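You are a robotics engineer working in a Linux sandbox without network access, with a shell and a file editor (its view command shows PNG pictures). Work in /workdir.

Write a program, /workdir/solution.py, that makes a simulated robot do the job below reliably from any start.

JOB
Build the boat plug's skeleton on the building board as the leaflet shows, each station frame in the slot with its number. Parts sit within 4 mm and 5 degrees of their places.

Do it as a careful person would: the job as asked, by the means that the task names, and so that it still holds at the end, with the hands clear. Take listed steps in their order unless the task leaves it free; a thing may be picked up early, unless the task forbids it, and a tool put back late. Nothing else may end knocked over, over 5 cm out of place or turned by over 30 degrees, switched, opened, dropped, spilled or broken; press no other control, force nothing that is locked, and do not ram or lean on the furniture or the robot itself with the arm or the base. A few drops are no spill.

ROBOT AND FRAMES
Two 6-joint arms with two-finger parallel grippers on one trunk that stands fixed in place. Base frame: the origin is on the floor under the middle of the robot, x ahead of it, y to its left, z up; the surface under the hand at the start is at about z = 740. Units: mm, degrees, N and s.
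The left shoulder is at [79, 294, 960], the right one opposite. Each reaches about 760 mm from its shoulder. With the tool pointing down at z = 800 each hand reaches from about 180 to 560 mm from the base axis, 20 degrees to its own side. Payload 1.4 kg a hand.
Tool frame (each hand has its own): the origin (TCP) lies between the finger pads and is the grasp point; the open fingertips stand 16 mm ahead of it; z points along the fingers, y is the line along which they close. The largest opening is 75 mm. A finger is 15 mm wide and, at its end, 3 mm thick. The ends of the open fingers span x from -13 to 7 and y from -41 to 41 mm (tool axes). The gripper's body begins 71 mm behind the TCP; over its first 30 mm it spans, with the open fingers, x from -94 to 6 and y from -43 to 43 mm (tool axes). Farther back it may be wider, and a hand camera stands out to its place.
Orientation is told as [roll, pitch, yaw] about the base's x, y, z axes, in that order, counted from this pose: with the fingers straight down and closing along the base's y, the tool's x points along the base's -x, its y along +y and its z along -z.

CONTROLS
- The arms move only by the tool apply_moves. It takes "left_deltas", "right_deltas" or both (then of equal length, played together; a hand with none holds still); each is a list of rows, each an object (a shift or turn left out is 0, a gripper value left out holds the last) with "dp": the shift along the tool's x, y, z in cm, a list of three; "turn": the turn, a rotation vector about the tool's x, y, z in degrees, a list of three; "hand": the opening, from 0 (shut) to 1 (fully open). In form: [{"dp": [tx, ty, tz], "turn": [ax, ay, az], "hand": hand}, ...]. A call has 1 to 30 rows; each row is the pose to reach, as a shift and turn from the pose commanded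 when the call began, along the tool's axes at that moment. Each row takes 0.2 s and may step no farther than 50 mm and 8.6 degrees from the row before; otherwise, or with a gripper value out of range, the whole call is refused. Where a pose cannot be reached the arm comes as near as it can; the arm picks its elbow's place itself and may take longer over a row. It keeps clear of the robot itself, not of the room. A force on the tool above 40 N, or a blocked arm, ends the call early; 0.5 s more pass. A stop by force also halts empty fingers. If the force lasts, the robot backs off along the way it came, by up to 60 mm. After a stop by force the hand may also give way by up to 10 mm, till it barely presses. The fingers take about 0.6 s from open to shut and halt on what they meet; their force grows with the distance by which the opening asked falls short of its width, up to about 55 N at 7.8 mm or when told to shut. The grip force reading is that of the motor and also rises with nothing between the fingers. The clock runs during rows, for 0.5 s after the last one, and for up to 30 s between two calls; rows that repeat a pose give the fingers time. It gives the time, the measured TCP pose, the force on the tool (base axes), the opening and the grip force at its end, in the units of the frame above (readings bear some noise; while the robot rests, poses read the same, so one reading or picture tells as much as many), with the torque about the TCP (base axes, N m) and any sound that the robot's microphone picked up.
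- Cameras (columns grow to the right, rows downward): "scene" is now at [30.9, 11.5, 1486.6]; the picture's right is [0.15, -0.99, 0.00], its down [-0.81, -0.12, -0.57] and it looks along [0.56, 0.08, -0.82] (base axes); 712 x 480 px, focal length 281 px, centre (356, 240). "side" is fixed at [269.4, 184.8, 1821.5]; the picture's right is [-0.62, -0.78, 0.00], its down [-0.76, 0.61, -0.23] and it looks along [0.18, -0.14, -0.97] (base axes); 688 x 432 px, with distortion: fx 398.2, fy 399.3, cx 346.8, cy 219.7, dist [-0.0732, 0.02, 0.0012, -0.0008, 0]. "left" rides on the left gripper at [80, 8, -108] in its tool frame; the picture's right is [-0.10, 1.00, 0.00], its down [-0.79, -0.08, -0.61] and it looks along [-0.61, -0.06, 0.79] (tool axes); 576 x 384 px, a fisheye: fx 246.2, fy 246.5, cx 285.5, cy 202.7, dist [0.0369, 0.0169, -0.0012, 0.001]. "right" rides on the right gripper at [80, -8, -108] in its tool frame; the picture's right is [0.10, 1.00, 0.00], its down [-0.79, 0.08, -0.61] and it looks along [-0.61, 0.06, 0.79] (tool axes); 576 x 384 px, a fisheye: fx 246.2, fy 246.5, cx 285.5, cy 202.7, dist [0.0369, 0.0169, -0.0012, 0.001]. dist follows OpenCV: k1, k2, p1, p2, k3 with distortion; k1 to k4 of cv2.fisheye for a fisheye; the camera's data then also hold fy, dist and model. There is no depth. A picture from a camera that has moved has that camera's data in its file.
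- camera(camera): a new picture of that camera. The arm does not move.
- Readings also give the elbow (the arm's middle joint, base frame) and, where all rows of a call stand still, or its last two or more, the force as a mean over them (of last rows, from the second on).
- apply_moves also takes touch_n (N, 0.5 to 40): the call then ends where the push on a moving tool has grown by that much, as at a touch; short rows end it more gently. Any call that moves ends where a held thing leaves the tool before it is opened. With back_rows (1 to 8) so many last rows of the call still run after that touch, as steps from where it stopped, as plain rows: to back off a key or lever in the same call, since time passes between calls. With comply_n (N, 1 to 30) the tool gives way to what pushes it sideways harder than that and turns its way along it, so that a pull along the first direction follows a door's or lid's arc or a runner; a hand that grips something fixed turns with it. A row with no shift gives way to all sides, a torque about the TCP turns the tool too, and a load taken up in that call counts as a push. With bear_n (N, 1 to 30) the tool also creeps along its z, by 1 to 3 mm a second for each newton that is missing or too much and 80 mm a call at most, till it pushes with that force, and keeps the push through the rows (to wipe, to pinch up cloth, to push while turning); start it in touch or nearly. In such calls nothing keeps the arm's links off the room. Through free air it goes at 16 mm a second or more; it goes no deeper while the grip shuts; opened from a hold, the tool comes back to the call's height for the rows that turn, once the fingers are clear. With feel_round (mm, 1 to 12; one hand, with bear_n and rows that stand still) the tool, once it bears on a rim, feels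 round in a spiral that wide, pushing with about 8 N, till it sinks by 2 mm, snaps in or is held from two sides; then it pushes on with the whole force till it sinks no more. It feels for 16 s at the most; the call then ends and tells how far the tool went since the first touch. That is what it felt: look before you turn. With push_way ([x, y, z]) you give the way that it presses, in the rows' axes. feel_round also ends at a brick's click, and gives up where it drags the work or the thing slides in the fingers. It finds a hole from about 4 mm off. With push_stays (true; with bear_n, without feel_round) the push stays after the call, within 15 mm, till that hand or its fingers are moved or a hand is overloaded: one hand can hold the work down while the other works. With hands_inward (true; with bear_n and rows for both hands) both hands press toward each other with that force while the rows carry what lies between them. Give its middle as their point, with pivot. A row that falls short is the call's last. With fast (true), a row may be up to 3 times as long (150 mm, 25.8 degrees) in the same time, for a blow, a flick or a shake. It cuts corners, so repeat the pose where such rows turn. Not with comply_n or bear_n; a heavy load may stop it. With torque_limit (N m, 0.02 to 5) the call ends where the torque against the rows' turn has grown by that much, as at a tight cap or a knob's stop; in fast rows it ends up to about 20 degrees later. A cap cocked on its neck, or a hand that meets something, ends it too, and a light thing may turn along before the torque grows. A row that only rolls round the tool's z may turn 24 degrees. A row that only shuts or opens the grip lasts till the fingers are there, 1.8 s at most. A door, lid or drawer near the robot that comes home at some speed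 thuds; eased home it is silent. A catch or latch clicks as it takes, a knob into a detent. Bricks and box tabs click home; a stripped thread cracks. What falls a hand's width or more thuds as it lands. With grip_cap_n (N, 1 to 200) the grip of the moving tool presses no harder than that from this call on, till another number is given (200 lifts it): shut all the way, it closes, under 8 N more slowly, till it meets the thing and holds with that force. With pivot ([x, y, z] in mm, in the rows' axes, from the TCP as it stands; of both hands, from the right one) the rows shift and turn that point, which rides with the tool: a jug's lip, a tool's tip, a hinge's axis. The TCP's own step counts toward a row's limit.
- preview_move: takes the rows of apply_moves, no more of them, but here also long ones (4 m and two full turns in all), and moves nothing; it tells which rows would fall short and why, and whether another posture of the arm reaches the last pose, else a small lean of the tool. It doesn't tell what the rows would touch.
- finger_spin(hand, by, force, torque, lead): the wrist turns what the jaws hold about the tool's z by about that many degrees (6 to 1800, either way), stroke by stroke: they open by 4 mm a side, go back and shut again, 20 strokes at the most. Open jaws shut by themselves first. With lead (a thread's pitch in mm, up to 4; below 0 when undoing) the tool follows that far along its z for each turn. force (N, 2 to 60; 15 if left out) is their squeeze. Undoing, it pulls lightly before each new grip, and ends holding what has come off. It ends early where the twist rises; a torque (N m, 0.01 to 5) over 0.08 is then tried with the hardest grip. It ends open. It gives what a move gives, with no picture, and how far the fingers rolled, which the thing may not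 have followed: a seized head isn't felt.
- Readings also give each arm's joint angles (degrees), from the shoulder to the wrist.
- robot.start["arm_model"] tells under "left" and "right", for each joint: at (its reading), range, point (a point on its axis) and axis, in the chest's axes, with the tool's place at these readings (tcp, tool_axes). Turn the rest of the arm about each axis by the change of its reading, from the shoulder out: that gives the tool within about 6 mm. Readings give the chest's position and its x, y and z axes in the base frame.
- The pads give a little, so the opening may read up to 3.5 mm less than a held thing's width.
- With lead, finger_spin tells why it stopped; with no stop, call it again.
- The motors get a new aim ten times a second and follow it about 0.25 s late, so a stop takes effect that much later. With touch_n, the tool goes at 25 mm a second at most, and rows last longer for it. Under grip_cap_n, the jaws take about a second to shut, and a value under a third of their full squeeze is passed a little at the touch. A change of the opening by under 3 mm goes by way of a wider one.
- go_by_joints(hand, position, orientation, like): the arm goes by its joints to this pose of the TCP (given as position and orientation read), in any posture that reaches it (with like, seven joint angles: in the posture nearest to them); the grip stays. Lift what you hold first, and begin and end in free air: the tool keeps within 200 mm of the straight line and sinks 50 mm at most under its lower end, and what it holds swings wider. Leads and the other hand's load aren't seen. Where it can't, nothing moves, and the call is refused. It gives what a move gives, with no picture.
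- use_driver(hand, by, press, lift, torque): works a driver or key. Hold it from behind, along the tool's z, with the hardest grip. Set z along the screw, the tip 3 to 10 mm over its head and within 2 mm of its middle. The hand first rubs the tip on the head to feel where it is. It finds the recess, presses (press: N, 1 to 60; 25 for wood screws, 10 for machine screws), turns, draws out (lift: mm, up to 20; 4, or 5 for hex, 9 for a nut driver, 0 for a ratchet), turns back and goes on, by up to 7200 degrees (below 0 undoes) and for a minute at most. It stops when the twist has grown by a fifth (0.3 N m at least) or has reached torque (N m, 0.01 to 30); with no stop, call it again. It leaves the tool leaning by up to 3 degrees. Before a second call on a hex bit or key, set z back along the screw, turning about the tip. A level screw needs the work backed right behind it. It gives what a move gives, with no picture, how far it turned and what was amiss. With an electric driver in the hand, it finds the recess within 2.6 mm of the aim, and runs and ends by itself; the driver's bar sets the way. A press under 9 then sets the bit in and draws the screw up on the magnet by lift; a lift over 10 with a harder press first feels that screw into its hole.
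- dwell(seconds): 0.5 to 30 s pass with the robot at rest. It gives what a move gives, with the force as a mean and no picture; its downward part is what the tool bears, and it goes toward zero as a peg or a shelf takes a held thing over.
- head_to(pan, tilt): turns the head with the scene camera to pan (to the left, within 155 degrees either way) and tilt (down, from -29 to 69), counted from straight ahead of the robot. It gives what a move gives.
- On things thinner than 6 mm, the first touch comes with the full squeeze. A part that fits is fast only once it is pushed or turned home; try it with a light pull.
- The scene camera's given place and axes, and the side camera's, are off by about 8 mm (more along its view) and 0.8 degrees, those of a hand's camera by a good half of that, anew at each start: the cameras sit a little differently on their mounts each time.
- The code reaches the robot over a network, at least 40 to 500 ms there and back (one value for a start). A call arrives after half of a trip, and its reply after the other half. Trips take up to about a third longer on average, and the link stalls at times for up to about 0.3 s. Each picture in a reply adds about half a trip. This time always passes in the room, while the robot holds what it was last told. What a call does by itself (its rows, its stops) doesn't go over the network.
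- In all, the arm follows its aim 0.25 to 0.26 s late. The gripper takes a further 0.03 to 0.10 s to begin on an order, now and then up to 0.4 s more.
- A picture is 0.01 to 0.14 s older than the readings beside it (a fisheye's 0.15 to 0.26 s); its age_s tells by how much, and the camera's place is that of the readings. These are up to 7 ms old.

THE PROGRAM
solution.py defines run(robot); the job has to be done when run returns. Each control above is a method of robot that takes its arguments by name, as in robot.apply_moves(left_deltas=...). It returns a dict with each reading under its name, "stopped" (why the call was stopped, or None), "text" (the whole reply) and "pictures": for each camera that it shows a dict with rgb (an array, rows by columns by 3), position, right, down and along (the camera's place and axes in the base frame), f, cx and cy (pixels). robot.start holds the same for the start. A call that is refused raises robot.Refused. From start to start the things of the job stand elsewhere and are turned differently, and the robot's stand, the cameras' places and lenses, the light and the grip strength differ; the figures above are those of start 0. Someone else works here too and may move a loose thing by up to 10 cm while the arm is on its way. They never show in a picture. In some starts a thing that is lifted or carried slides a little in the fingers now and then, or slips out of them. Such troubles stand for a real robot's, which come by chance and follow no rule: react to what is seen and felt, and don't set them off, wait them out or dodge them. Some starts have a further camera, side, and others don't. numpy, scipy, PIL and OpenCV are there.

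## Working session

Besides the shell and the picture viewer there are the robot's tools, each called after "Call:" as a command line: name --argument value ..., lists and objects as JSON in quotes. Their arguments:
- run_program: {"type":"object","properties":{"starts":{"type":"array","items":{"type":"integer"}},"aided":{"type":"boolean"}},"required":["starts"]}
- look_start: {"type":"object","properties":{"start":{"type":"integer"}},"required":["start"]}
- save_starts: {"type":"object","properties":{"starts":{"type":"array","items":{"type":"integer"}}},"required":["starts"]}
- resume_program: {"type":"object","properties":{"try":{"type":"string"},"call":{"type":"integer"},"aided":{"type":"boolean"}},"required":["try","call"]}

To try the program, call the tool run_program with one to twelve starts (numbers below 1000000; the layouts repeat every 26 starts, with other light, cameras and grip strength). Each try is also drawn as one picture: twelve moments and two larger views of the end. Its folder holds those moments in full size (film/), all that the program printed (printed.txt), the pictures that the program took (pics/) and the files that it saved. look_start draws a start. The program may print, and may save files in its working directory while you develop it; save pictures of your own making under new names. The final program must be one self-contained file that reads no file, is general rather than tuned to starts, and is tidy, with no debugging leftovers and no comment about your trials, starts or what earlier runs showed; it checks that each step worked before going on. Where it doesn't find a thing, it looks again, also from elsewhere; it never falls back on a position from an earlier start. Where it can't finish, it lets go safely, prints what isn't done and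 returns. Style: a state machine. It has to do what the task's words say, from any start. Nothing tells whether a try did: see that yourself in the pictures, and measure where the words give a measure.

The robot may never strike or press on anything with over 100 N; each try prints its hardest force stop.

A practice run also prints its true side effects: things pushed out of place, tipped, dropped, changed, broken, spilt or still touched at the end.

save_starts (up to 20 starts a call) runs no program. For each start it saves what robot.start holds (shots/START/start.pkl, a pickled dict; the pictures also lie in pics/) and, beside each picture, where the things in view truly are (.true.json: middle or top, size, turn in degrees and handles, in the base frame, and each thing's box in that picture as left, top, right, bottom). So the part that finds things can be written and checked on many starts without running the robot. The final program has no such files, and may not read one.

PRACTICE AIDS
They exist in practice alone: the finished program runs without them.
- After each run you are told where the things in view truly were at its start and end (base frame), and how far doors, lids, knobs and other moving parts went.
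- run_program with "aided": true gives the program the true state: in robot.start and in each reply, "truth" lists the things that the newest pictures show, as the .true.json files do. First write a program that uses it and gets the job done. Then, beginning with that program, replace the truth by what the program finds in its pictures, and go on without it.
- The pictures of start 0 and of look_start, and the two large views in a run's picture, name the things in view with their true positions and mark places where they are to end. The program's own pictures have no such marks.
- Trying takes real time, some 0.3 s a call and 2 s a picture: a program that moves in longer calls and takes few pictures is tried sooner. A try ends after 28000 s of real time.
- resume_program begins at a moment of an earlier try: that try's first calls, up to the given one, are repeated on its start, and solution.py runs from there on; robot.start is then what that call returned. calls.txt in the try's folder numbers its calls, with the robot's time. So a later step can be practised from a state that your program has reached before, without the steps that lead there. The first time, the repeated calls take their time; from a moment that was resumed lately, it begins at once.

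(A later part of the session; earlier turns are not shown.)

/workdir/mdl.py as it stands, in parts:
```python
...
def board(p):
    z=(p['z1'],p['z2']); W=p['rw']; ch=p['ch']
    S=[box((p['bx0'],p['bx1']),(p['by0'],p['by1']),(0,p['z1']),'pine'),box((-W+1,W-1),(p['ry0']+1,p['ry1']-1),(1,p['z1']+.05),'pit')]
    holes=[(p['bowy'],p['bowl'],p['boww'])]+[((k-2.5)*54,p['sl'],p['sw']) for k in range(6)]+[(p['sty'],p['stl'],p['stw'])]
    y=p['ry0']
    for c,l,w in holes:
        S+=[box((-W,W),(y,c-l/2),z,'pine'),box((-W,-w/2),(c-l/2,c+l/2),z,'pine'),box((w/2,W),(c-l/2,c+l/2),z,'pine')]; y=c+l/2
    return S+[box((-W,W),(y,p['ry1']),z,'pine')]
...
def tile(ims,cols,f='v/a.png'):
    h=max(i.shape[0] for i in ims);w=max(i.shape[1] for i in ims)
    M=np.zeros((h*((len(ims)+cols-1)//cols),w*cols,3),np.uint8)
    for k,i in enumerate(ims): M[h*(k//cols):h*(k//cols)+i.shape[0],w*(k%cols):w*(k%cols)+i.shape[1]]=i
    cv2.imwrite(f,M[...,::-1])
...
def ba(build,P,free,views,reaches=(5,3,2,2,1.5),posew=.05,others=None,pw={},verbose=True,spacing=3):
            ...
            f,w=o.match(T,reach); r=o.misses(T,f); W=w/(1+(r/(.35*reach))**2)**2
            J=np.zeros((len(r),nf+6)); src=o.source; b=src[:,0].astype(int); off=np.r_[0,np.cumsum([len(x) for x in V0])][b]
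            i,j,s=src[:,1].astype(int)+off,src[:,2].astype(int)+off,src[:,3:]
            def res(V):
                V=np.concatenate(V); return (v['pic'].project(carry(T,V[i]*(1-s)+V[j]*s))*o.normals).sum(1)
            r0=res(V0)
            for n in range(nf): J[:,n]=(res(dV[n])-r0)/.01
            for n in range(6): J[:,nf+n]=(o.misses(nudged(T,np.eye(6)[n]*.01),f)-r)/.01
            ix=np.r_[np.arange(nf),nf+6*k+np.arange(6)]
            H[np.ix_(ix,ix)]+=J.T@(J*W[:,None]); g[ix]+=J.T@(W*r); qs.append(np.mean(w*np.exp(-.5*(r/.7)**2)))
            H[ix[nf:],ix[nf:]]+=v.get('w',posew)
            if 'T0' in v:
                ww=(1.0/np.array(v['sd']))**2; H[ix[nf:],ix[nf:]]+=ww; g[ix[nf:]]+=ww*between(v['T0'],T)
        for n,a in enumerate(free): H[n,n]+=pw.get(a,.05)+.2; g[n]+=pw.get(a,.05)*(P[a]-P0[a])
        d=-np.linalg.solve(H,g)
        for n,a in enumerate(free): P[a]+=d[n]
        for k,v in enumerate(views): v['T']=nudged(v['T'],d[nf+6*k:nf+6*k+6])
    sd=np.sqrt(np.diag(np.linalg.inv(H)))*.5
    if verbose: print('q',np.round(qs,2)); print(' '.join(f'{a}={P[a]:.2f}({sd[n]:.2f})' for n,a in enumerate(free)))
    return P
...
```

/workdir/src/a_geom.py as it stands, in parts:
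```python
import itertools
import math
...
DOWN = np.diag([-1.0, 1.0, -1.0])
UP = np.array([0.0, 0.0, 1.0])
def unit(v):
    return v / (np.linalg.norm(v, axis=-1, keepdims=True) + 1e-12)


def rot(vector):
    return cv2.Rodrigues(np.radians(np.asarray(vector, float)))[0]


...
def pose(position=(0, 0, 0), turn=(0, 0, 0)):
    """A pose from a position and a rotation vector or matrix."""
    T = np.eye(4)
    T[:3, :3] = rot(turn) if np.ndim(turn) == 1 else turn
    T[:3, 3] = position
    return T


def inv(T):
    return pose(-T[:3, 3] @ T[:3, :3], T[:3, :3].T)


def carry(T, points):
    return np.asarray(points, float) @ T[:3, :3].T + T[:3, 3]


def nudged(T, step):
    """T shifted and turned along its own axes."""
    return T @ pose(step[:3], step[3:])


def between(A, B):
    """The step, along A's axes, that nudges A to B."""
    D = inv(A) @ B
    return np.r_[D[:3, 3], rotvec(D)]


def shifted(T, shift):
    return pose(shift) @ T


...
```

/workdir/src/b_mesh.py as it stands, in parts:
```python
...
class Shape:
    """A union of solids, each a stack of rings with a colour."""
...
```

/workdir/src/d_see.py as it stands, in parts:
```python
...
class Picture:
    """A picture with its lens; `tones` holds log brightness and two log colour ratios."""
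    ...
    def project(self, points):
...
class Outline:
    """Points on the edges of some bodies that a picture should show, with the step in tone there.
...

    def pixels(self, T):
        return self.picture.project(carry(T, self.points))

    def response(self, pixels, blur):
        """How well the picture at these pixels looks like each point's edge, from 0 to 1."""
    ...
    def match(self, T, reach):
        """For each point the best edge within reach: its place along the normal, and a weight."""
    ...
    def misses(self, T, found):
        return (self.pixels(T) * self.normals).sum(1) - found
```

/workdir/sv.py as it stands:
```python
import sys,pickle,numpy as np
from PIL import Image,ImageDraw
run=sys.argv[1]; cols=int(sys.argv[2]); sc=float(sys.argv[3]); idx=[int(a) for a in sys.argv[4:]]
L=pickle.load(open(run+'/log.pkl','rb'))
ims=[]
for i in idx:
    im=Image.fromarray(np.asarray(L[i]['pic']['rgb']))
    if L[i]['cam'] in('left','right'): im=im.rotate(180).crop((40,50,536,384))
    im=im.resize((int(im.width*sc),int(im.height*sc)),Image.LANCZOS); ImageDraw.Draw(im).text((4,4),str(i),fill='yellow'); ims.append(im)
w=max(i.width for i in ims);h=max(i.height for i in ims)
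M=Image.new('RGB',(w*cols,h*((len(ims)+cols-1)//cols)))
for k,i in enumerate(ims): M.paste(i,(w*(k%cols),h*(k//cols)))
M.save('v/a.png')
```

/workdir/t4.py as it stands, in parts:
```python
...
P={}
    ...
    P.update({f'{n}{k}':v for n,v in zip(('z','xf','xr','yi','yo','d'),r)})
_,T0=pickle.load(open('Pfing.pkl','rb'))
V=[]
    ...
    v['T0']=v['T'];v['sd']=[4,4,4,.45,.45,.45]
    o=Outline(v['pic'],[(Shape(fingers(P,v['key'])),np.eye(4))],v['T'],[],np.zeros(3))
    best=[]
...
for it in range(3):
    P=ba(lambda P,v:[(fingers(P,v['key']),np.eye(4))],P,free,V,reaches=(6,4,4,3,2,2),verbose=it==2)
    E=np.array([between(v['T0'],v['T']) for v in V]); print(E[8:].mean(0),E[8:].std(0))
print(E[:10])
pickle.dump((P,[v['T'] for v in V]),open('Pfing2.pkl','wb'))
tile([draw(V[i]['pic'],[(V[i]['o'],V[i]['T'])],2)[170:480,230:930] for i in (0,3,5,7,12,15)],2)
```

View /workdir/v/a.png

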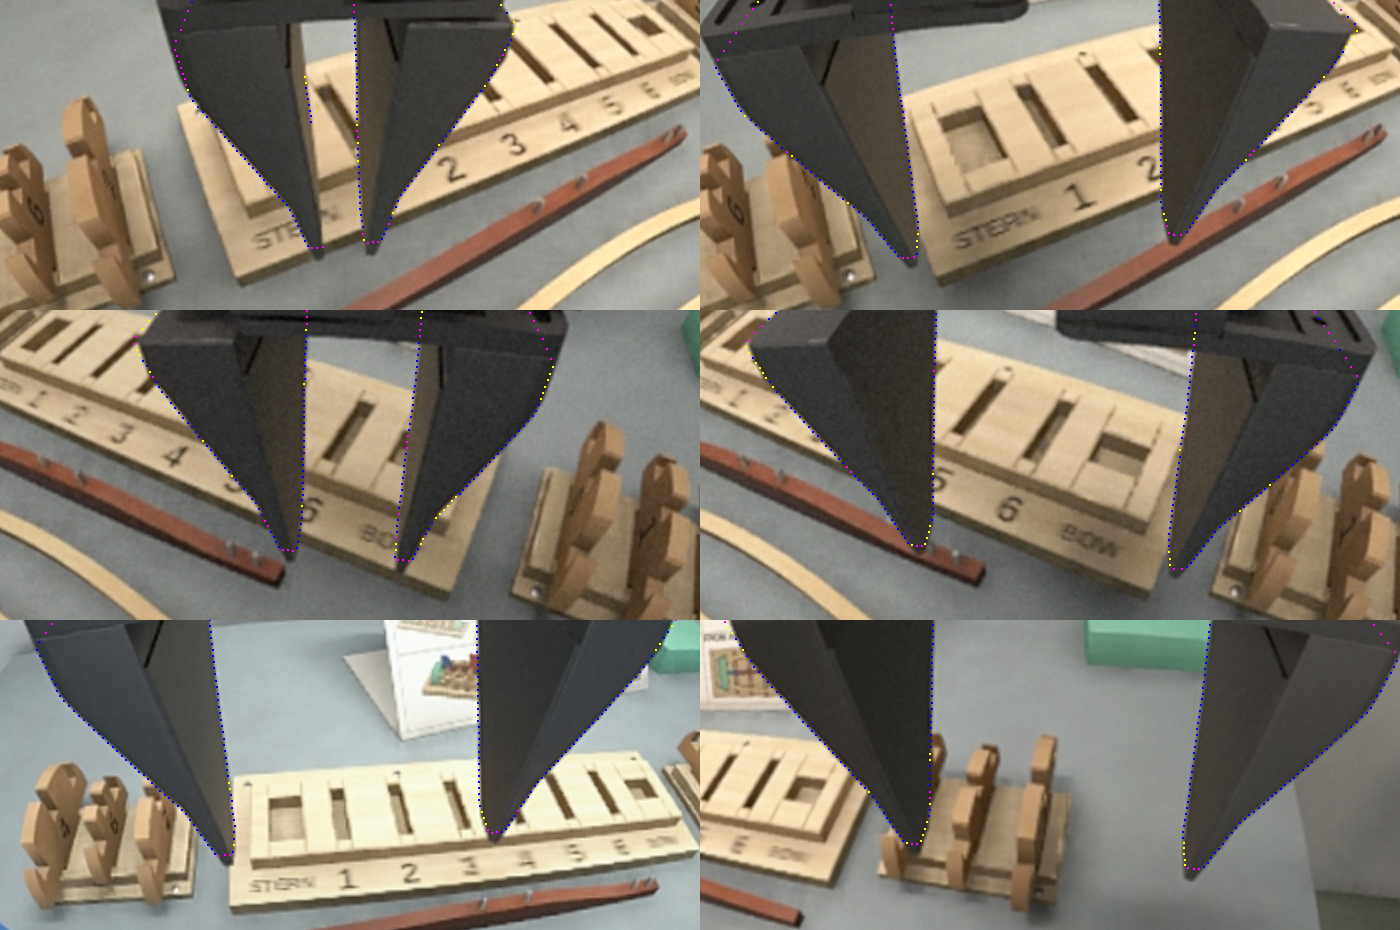

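```bash
cd /workdir; python3 - <<'E'
s=open('mdl.py').read()
s=s.replace("ix=np.r_[np.arange(nf),nf+6*k+np.arange(6)]","ix=np.r_[np.arange(nf),nf+6*v.get('share',k)+np.arange(6)]; H[nf+6*k+np.arange(6),nf+6*k+np.arange(6)]+=1e-6")
s=s.replace("for k,v in enumerate(views): v['T']=nudged(v['T'],d[nf+6*k:nf+6*k+6])","for k,v in enumerate(views): k=v.get('share',k); v['T']=nudged(v['T'],d[nf+6*k:nf+6*k+6])")
open('mdl.py','w').write(s)
s=open('t4.py').read()
s=s.replace("_,T0=pickle.load(open('Pfing.pkl','rb'))","P,T0=pickle.load(open('Pfing2.pkl','rb'))\nfor k in range(1,5): P[f'z{k}']-=3.8; P[f'xr{k}']-=1\nP.update(yo0=3,xr0=-4)")
a=s.index("    o=Outline(v['pic']"); b=s.index("free=[")
s=s[:a]+"    v['T']=nudged(T,np.array([1,0,3.8,0,0,0]))\nfor k in range(8): V[k]['share']=k//4*4+3; V[k]['T']=V[k//4*4+3]['T']\n"+s[b:]
s=s.replace("reaches=(6,4,4,3,2,2),verbose=it==2)","reaches=(3,2,2),verbose=it==2,spacing=1.5,pw=dict(yo0=30))").replace("open('Pfing2.pkl','wb')","open('Pfing3.pkl','wb')").replace("print(E[:10])","print(E[[3,7,8,9,34,35]])").replace("(0,3,5,7,12,15)","(0,3,12,15)")
open('t4.py','w').write(s)
E
python3 t4.py
```

```text
[ 0.68  0.49 -0.79  0.03 -0.04  0.  ] [4.27 2.99 4.65 0.33 0.29 0.24]
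[ 0.91  0.5  -1.22  0.03 -0.08  0.  ] [4.26 2.99 4.62 0.34 0.28 0.26]
q [0.53 0.55 0.58 0.62 0.52 0.54 0.61 0.59 0.63 0.59 0.56 0.63 0.64 0.64 0.6  0.63 0.57 0.59 0.61 0.56 0.62 0.63 0.36 0.61 0.59 0.63 0.37 0.55 0.54 0.62 0.62 0.41 0.54 0.63 0.56 0.64 0.25 0.57 0.62
 0.39 0.54 0.62 0.6  0.38 0.63 0.6  0.61 0.65 0.32 0.61 0.62 0.58 0.55 0.62 0.61 0.63 0.57 0.61 0.56 0.65]
xr0=-5.50(0.07) yo0=2.87(0.02) xr1=-27.85(0.19) yi1=0.59(0.04) yo1=7.47(0.03) xr2=-36.56(0.18) yi2=1.47(0.04) yo2=10.97(0.03) xr3=-62.70(0.37) yi3=2.85(0.09) yo3=23.86(0.04) xr4=-91.27(0.17) yi4=4.63(0.07) yo4=25.98(0.04) d3=-0.40(0.03) d4=-2.57(0.03) z1=-10.14(0.12) z3=-49.29(0.05)
[ 0.97  0.5  -1.37  0.03 -0.08  0.  ] [4.25 2.99 4.61 0.34 0.28 0.26]
[[ 2.11  2.47  0.01 -0.1  -0.46  0.07]
 [ 0.22  1.09  3.83 -0.16  0.2   0.2 ]
 [ 2.2   2.42  0.05 -0.16 -0.38 -0.06]
 [ 0.32  1.02  3.66 -0.22  0.12  0.14]
 [-8.62 -1.71  3.47  0.08 -0.05  0.07]
 [-1.23  2.59 -3.65  0.16 -0.22 -0.25]]
```

View /workdir/v/a.png

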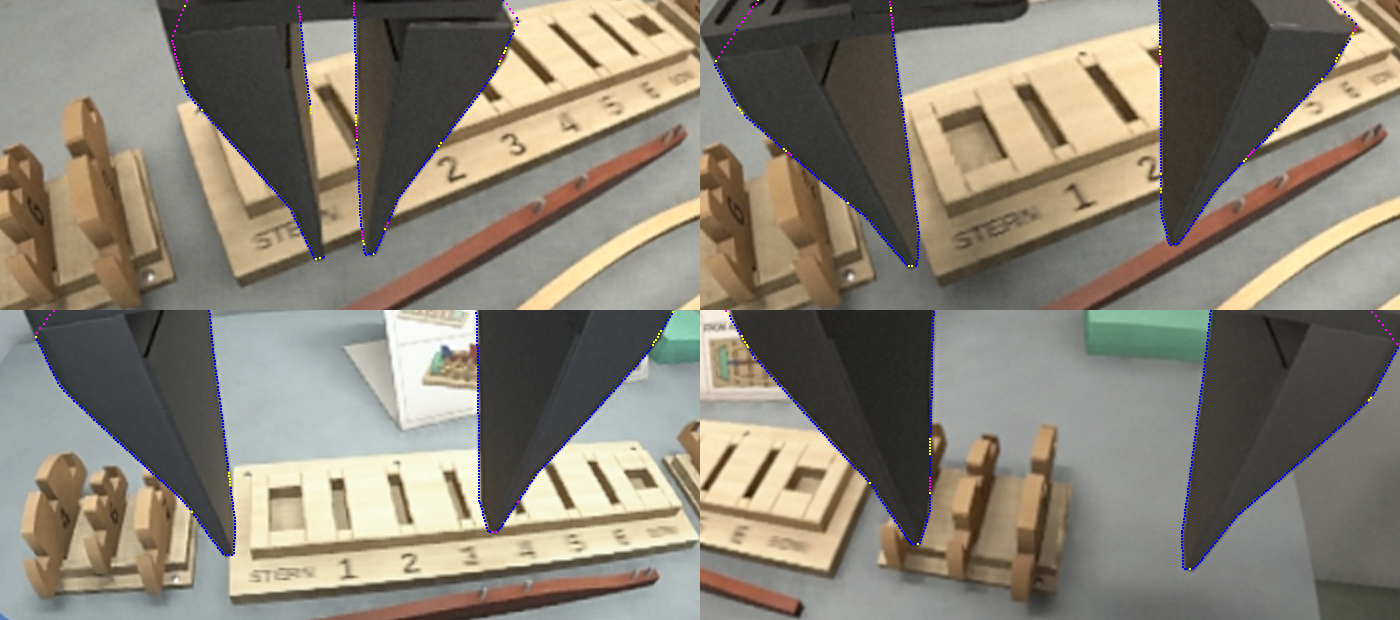

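```bash
cd /workdir; cat >> src/d_see.py <<'E'
class Fit:
    """The pose in the camera that best lays some bodies' edges on a picture.

    The search starts from `guess`, whose uncertainty along its own axes is `spread` (6 x 6).
    It leaves `pose`, `step` (from the guess), `cov`, `count` (edge points in view) and `score`
    (the share of them that lie on a fitting edge).
    """

    def __init__(self, picture, bodies, guess, spread, others, up, spacing=3.0):
        self.guess, self.stiffness = guess, np.linalg.inv(spread)
        self.pose, self.step, self.cov, self.score = guess, np.zeros(6), spread, 0.0
        outline = Outline(picture, bodies, guess, others, up, spacing)
        self.outline, self.count = outline, len(outline)
        if self.count < 8:
            return
        motion = self.motion(outline, self.step)
        wander = math.sqrt(np.einsum("nai,ij,naj->", motion, spread, motion) / (2 * self.count))
        starts = [self.step] + (self.search(outline, motion, spread, wander) if wander > 1.2 else [])
        results = []
        for step in starts:
            for reach in (6, 4, 3) if wander > 3 else (3,):
                step = self.improve(outline, step, reach)[0]
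            if any(np.abs(motion @ (step - r[1])).mean() < 0.4 for r in results):
                continue
            fresh = Outline(picture, bodies, nudged(guess, step), others, up, spacing)
            if len(fresh) < 8:
                continue
            for reach in (2.5, 2, 1.5):
                step, cov, score = self.improve(fresh, step, reach)
            results.append((score - 0.004 * step @ self.stiffness @ step, step, cov, score, fresh))
        if results:
            _, self.step, self.cov, self.score, self.outline = max(results, key=lambda r: r[0])
            self.pose, self.count = nudged(guess, self.step), len(self.outline)

    def motion(self, outline, step):
        """How each point's pixel moves with each of the step's six parts."""
        here = outline.pixels(nudged(self.guess, step))
        return np.stack([outline.pixels(nudged(self.guess, step + 0.01 * e)) - here
                         for e in np.eye(6)], -1) / 0.01

    def search(self, outline, motion, spread, wander):
        """Steps to start from: the best shifts across the picture of some likely poses."""
        mean = motion.mean(0)
        gain = spread @ mean.T @ np.linalg.inv(mean @ spread @ mean.T + 0.01 * np.eye(2))
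        rest = spread - gain @ mean @ spread
        values, vectors = np.linalg.eigh(rest)
        root = vectors * np.sqrt(np.maximum(values, 0))
        _, sizes, ways = np.linalg.svd((motion @ root).reshape(-1, 6), full_matrices=False)
        sizes /= math.sqrt(len(motion))
        levels = [np.linspace(-2, 2, 2 * min(int(s / 1.2), n) + 1) * (s >= 1.2)
                  for s, n in zip(sizes, (3, 2, 1))]
        radius = min(3 * wander, 60)
        line = np.linspace(-radius, radius, 2 * int(radius / (3.0 if wander > 5 else 1.5)) + 1)
        shifts = np.stack(np.meshgrid(line, line), -1).reshape(-1, 2)
        few = outline.thinned(150)
        tried = []
        for level in itertools.product(*levels):
            step = root @ ways[:3].T @ level
            pixels = few.pixels(nudged(self.guess, step))
            seen = few.response(pixels[:, None] + shifts, 1.8 if wander > 5 else 1.0).mean(0)
            seen -= 0.004 * ((shifts ** 2).sum(1) / wander ** 2 + np.dot(level, level))
            tried.append((seen.max(), step, pixels + shifts[seen.argmax()]))
        starts = []
        for _, step, target in sorted(tried, key=lambda t: -t[0])[:3]:
            for _ in range(2):
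                J = self.motion(few, step).reshape(-1, 6)
                miss = (few.pixels(nudged(self.guess, step)) - target).ravel()
                step = step - np.linalg.solve(J.T @ J / 25 + self.stiffness,
                                              J.T @ miss / 25 + self.stiffness @ step)
            starts.append(step)
        return starts

    def improve(self, outline, step, reach):
        found, weight = outline.match(nudged(self.guess, step), reach)
        J = (self.motion(outline, step) * outline.normals[..., None]).sum(1)
        noise = 0.25 * max(1.0, len(outline) / 70)
        for _ in range(3):
            miss = outline.misses(nudged(self.guess, step), found)
            trust = weight / (1 + (miss / (0.45 * reach)) ** 2) ** 2 / noise
            H = J.T @ (J * trust[:, None]) + self.stiffness
            step = step - np.linalg.solve(H, J.T @ (trust * miss) + self.stiffness @ step)
        return step, np.linalg.inv(H), float(np.mean(weight * np.exp(-0.5 * (miss / 0.8) ** 2)))


def spread_of(*deviations):
    return np.diag(np.square(deviations, dtype=float))


E
python3 - <<'E'
s=open('src/d_see.py').read()
s=s.replace('''    def pixels(self, T):
''','''    def thinned(self, count):
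        few, stride = copy.copy(self), 1 + len(self) // count
        few.points, few.normals, few.step = self.points[::stride], self.normals[::stride], self.step[::stride]
        return few

    def pixels(self, T):
''')
open('src/d_see.py','w').write(s)
s=open('src/a_geom.py').read()
s=s.replace("import itertools","import copy\nimport functools\nimport itertools")
open('src/a_geom.py','w').write(s)
E
cat > src/e_arm.py <<'E'
# ---------------------------------------------------------------------------
# The arms: kinematics, and what lies between their readings and the truth
# ---------------------------------------------------------------------------

SIDES = {"left": 1, "right": -1}
UPPER_ARM, FOREARM, WRIST_LINK = 264.0, math.hypot(245, 60), 74.0
FOREARM_BEND = math.atan2(60, 245)
WRIST_TO_TCP = np.array([44.0, 0.0, 166.3])
JOINT_LOW = np.array([-148, -88, 22, -88, 2, -118.0])
JOINT_HIGH = np.array([173, 118, 165, 88, 178, 118.0])


def arm_links(side, q):
    """The shoulder, elbow, wrist and hand points, and the tool's pose, at joint angles q."""
    A = rot([0, 0, -side * q[0]])
    points = [np.array([60, 300 * side, 960]) + A @ [20, 0, 0]]
    for angle, link in ((q[1], (0, 0, UPPER_ARM)), (q[2] - 90, (245, 0, 60)), (q[3] - 90, (0, 0, -WRIST_LINK))):
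        A = A @ rot([0, angle, 0])
        points.append(points[-1] + A @ link)
    A = A @ rot([side * (q[4] - 90), 0, 0]) @ rot([0, 0, side * q[5]]) @ DOWN
    return np.array(points), pose(points[-1] + A @ WRIST_TO_TCP, A)


def forward(side, q):
    return arm_links(side, q)[1]


def joints_for(side, T):
    """Joint angles for a tool pose, and how far (degrees) they stay from their limits."""
    x, y, z = T[:3, 3] - T[:3, :3] @ WRIST_TO_TCP - (60, 300 * side, 960)
    swing = math.atan2(y, x)
    M = rot([0, 0, -math.degrees(swing)]) @ T[:3, :3] @ DOWN
    pitch = math.atan2(M[0, 2], M[2, 2])
    out = math.hypot(x, y) + WRIST_LINK * math.sin(pitch) - 20
    z += WRIST_LINK * math.cos(pitch)
    fold = (out ** 2 + z ** 2 - UPPER_ARM ** 2 - FOREARM ** 2) / (2 * UPPER_ARM * FOREARM)
    elbow = math.acos(min(1.0, max(-1.0, fold)))
    lean = math.atan2(out, z) - math.atan2(FOREARM * math.sin(elbow), UPPER_ARM + FOREARM * math.cos(elbow))
    elbow += FOREARM_BEND
    q = np.degrees([-side * swing, lean, elbow, pitch - lean - elbow + math.pi,
                    math.pi / 2 - side * math.asin(min(1.0, max(-1.0, M[1, 2]))),
                    side * math.atan2(M[1, 0], M[1, 1])])
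    return q, min((q - JOINT_LOW).min(), (JOINT_HIGH - q).min()) - 100 * max(0.0, fold - 1)


def read_pose(reply, hand):
    turn = Rotation.from_euler("xyz", reply[hand + "_orientation"], degrees=True).as_matrix()
    return pose(reply[hand + "_position"], turn @ DOWN)


class Calibration:
    """A Kalman filter for one arm's errors, in the frame that the board sets.

    Its state: joint offsets (6), offsets that belong to the present posture (6), sag under the
    arm's weight (4), the shift of the arm's foot (3) and of the camera on its mount (6).
    """

    LOCAL = np.array([0.08, 0.1, 0.15, 0.2, 0.2, 0.2])

    def __init__(self, side, mount):
        self.side, self.nominal = side, mount
        self.state = np.zeros(25)
        self.state[12:16] = -0.04, -0.35, -0.15, -0.8
        self.cov = spread_of(1, 1.2, 1.5, 2, 2, 3, *self.LOCAL, 0.1, 0.2, 0.3, 0.4,
                             8, 8, 6, 4.5, 3.5, 5, 0.4, 0.4, 0.4)
        self.posture = None

    def loads(self, q):
        """The weight's torque on the four joints that bear it, roughly in N m."""
        points, tool = arm_links(self.side, q)
        masses = np.array([points[1], points[2], carry(tool, (-44, 0, -120))])
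        lever = np.array([[1.5, 1, 1], [0, 1, 1], [0, 0, 1], [0, 0, 1]])[..., None] * (masses - points[:, None])
        across = rot([0, 0, -self.side * q[0]])[:, 1]
        axes = [across] * 3 + [self.side * unit(np.cross(tool[:3, 2], across))]
        return (np.cross(lever.sum(1), UP) * axes).sum(1) / 100

    def tool(self, q, state=None):
        """The tool's true pose at the read joint angles q."""
        x = self.state if state is None else state
        true = q + x[:6] + x[6:12]
        true[1:5] += x[12:16] * self.loads(q)
        return shifted(forward(self.side, true), x[16:19])

    def joints(self, T):
        """The joint readings at which the tool truly has pose T, and their margin."""
        true, margin = joints_for(self.side, shifted(T, -self.state[16:19]))
        q = true - self.state[:6] - self.state[6:12]
        q[1:5] -= self.state[12:16] * self.loads(q)
        return q, min(margin + 2, (q - JOINT_LOW).min(), (JOINT_HIGH - q).min())

    def mount(self, state=None):
        x = self.state if state is None else state
        return pose(x[19:22], x[22:25]) @ self.nominal

    def camera(self, q, state=None):
        return self.tool(q, state) @ self.mount(state)

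    def arrive(self, q):
        """Forgets what belonged to the last posture, as far as the arm has left it."""
        if self.posture is not None:
            keep = np.ones(25)
            keep[6:12] = math.exp(-0.1 - np.linalg.norm(q - self.posture) / 40)
            self.state *= keep
            self.cov *= np.outer(keep, keep)
            self.cov[6:12, 6:12] += np.diag(self.LOCAL ** 2 * (1 - keep[6:12] ** 2))
        self.posture = q

    def expect(self, sight):
        """Where `sight(state)` should lie in the camera, how that hangs on the state, and its spread."""
        guess = sight(self.state)
        J = np.array([between(guess, sight(self.state + 0.01 * e)) for e in np.eye(25)]).T / 0.01
        return guess, J, J @ self.cov @ J.T + 1e-4 * np.eye(6)

    def learn(self, sight, J, spread, fit):
        gain = self.cov @ J.T @ np.linalg.inv(spread)
        for _ in range(3):
            self.state += gain @ (fit.step - between(fit.guess, sight(self.state)))
        self.cov -= gain @ (spread - fit.cov) @ gain.T


@functools.lru_cache(64)
def gripper_shapes(width):
    """The fingers, and the body above them, at an opening in mm."""
    sections = ((16, -6, 0, 2.9), (-10, -28, 0.6, 7.5), (-18.8, -36.6, 1.5, 11), (-49.3, -63, 2.9, 23.7))
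    fingers = [([[(6, s * (width / 2 + inner), z), (6, s * (width / 2 + outer), z),
                  (back, s * (width / 2 + 0.4 * inner + 0.6 * outer), z), (back, s * (width / 2 + inner), z)]
                 for z, back, inner, outer in sections], "black") for s in (1, -1)]
    roots = [([[(8, s * (width / 2 + 1), z), (8, s * (width / 2 + 29), z),
                (back, s * (width / 2 + 29), z), (back, s * (width / 2 + 1), z)]
               for z, back in ((-48, -64), (-62, -96), (-72, -96))], "black") for s in (1, -1)]
    span = max(48, width / 2 + 29)
    body = [box((-96, 9), (-span, span), (-100, -58), "black"), box((-80, -8), (-36, 36), (-200, -100), "black")]
    return Shape(fingers), Shape(roots + body)


E
cat > lib.py <<'E'
from mdl import *
exec(open('/workdir/src/e_arm.py').read())
I4=np.eye(4)
PB=pickle.load(open('/workdir/Pboard.pkl','rb')); BOARD=Shape(board(PB))
def calib_run(L,W,extra=[],verbose=True):
    """returns views with T (board in camera)"""
    C={h:Calibration(SIDES[h],mount(h)) for h in SIDES}; V={}
    for rep in (0,1):
      for i,l in enumerate(L):
        h=l['cam']
        if h not in SIDES: continue
        c=C[h]; pic=Picture(l['pic']); q=joints_for(c.side,read_pose(l['read'],h))[0]; c.arrive(q)
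        F,Bd=gripper_shapes(round(l['read'][h+'_width'],1))
        if c.cov[19,19]>1:
            s=lambda x:inv(c.mount(x)); g,J,S=c.expect(s); f=Fit(pic,[(F,I4)],g,S,[(Bd,g)],np.zeros(3),2)
            if f.score>.5: c.learn(s,J,S,f)
            if verbose: print('fingers',h,f.score,c.state[19:])
        m=inv(c.mount()); oth=[(F,m),(Bd,m)]
        s=lambda x:inv(c.camera(q,x))@W; g,J,S=c.expect(s); f=Fit(pic,[(BOARD,I4)]+extra,g,S,oth,g[:3,2])
        if f.score>.55 and f.count>60: c.learn(s,J,S,f)
        T=s(c.state); V[i]=dict(pic=pic,T=T,T0=T,others=oth,sd=np.sqrt(np.diag(c.expect(s)[2])),h=h,i=i)
        if verbose and rep==0: print(i,f.count,round(f.score,2),between(inv(g),inv(f.pose)))
    return V,C
E
cat > t5.py <<'E'
from lib import *
import time;t=time.time()
V5,C=calib_run(pickle.load(open('runs/005_start3/log.pkl','rb')),pose((440,0,740)))
V8,C=calib_run(pickle.load(open('runs/008_start0/log.pkl','rb')),pose((540,0,740)),verbose=False)
pickle.dump((V5,V8),open('views.pkl','wb')); print(time.time()-t)
E
python3 t5.py
```

```text
fingers left 0.9410357834305666 [-4.46  2.98  4.2   0.27  0.66 -0.34]
1 0 0.0 [0. 0. 0. 0. 0. 0.]
2 0 0.0 [0. 0. 0. 0. 0. 0.]
3 0 0.0 [0. 0. 0. 0. 0. 0.]
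4 0 0.0 [0. 0. 0. 0. 0. 0.]
5 18 1.0 [-1.65  6.3   1.88 -0.93 -1.28  0.2 ]
6 616 0.92 [-5.38  5.76  0.72 -1.2   0.12  2.15]
7 725 0.89 [ 1.51 -0.1  -0.67  0.2   0.07  0.12]
8 953 0.84 [-1.93 -0.5  -0.38 -0.    0.07  0.04]
9 499 0.95 [-0.08  0.45 -0.36  0.17  0.15 -0.13]
10 350 0.95 [ 0.02  0.38  0.34 -0.11 -0.03 -0.04]
11 203 0.21 [ 0.58  0.7   0.38 -0.34  0.32  0.25]
12 282 0.56 [ 1.44 -1.06 -1.11 -0.19  0.23  0.01]
13 102 0.98 [ 0.65 -0.2  -0.95  0.01  0.03  0.24]
14 414 0.87 [ 0.29 -0.21 -0.03 -0.06  0.18 -0.13]
15 142 0.75 [ 0.08  0.51  0.68 -0.32  0.02  0.07]
16 29 0.53 [ 0.34 -0.57  0.05  0.06  0.11  0.16]
17 241 0.73 [ 0.16 -0.65  0.62  0.13  0.28 -0.01]
18 203 0.77 [-0.25  0.09  0.07 -0.19 -0.11 -0.2 ]
19 396 0.48 [ 0.27 -0.28 -0.84  0.59  0.33 -0.13]
20 816 0.83 [ 0.72 -0.7  -0.56  0.05 -0.06  0.24]
21 764 0.87 [-1.09  1.98  3.3  -1.06  0.27 -0.34]
fingers right 0.9576093939509176 [-3.54  0.88  7.12  0.17 -0.22 -0.29]
22 618 0.9 [ 2.92 -0.48  1.64 -3.47  1.57 -2.82]
23 462 0.82 [ 0.49  0.07  0.56 -0.12  0.27  0.26]
24 177 0.27 [ 0.64 -0.54 -0.95 -0.23 -0.28  0.02]
25 265 0.59 [-0.33 -0.95  0.35 -0.36  0.05  0.04]
26 109 0.93 [-0.81 -0.77 -0.3  -0.03 -0.19 -0.01]
27 176 0.74 [ 0.28  0.44  1.16 -0.22 -0.03  0.  ]
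28 310 0.65 [ 0.2  -1.27  0.58  0.36 -0.2   0.53]
29 222 0.78 [-0.2   0.72  0.3  -0.23 -0.1   0.01]
30 306 0.74 [ 0.4  -0.    0.27 -0.07  0.09  0.23]
31 335 0.8 [ 0.08 -0.23  0.24 -0.3   0.22  0.02]
32 527 0.79 [-0.03  0.79  0.2  -0.15 -0.21 -0.32]
33 527 0.8 [-0.22  0.45  0.41 -0.24 -0.14 -0.05]
9.947737216949463
```

```bash
cd /workdir; cat >> lib.py <<'E'
def rect(v,o,u,w,ur,wr,sc,grid=10):
    a=np.arange(ur[0],ur[1],1/sc);b=np.arange(wr[1],wr[0],-1/sc)
    P=np.array(o,float)+a[None,:,None]*np.array(u,float)+b[:,None,None]*np.array(w,float)
    m=v['pic'].project(carry(v['T'],P)).astype(np.float32)
    im=cv2.remap(v['pic'].rgb,m,None,cv2.INTER_CUBIC); im=(255*(im/255.)**.6).astype(np.uint8); o=im.copy()
    for g in range(int(np.ceil(ur[0]/grid))*grid,int(ur[1]),grid):
        x=int(round((g-ur[0])*sc));cv2.line(o,(x,0),(x,im.shape[0]),(0,255,255) if g%(5*grid)==0 else (0,0,255))
    for g in range(int(np.ceil(wr[0]/grid))*grid,int(wr[1]),grid):
        y=int(round((wr[1]-g)*sc));cv2.line(o,(0,y),(im.shape[1],y),(0,255,255) if g%(5*grid)==0 else (0,0,255))
    im=cv2.addWeighted(im,.7,o,.3,0)
    for g in range(int(np.ceil(ur[0]/grid/2))*grid*2,int(ur[1]),grid*2): cv2.putText(im,str(g),(int((g-ur[0])*sc)-8,12),0,.45,(255,255,0))
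    for g in range(int(np.ceil(wr[0]/grid/2))*grid*2,int(wr[1]),grid*2): cv2.putText(im,str(g),(0,int((wr[1]-g)*sc)+4),0,.45,(255,255,0))
    return im
E
python3 -c "
from lib import *
V5,V8=pickle.load(open('views.pkl','rb'))
tile([rect(V5[i],(0,y,9),(1,0,0),(0,0,1),(-90,90),(-12,90),5) for i,y in ((11,401),(13,289),(24,-401),(26,-289))],2)
"; python3 sv.py runs/008_start0 4 .9 13 14 17 18 19 20 21 23 24 25 26 27; cp v/a.png v/b.png; python3 -c "
from lib import *
V5,V8=pickle.load(open('views.pkl','rb'))
tile([rect(V5[i],(0,y,9),(1,0,0),(0,0,1),(-90,90),(-12,90),5) for i,y in ((11,401),(13,289),(24,-401),(26,-289))],2)
"
```

```text
(no output)
```

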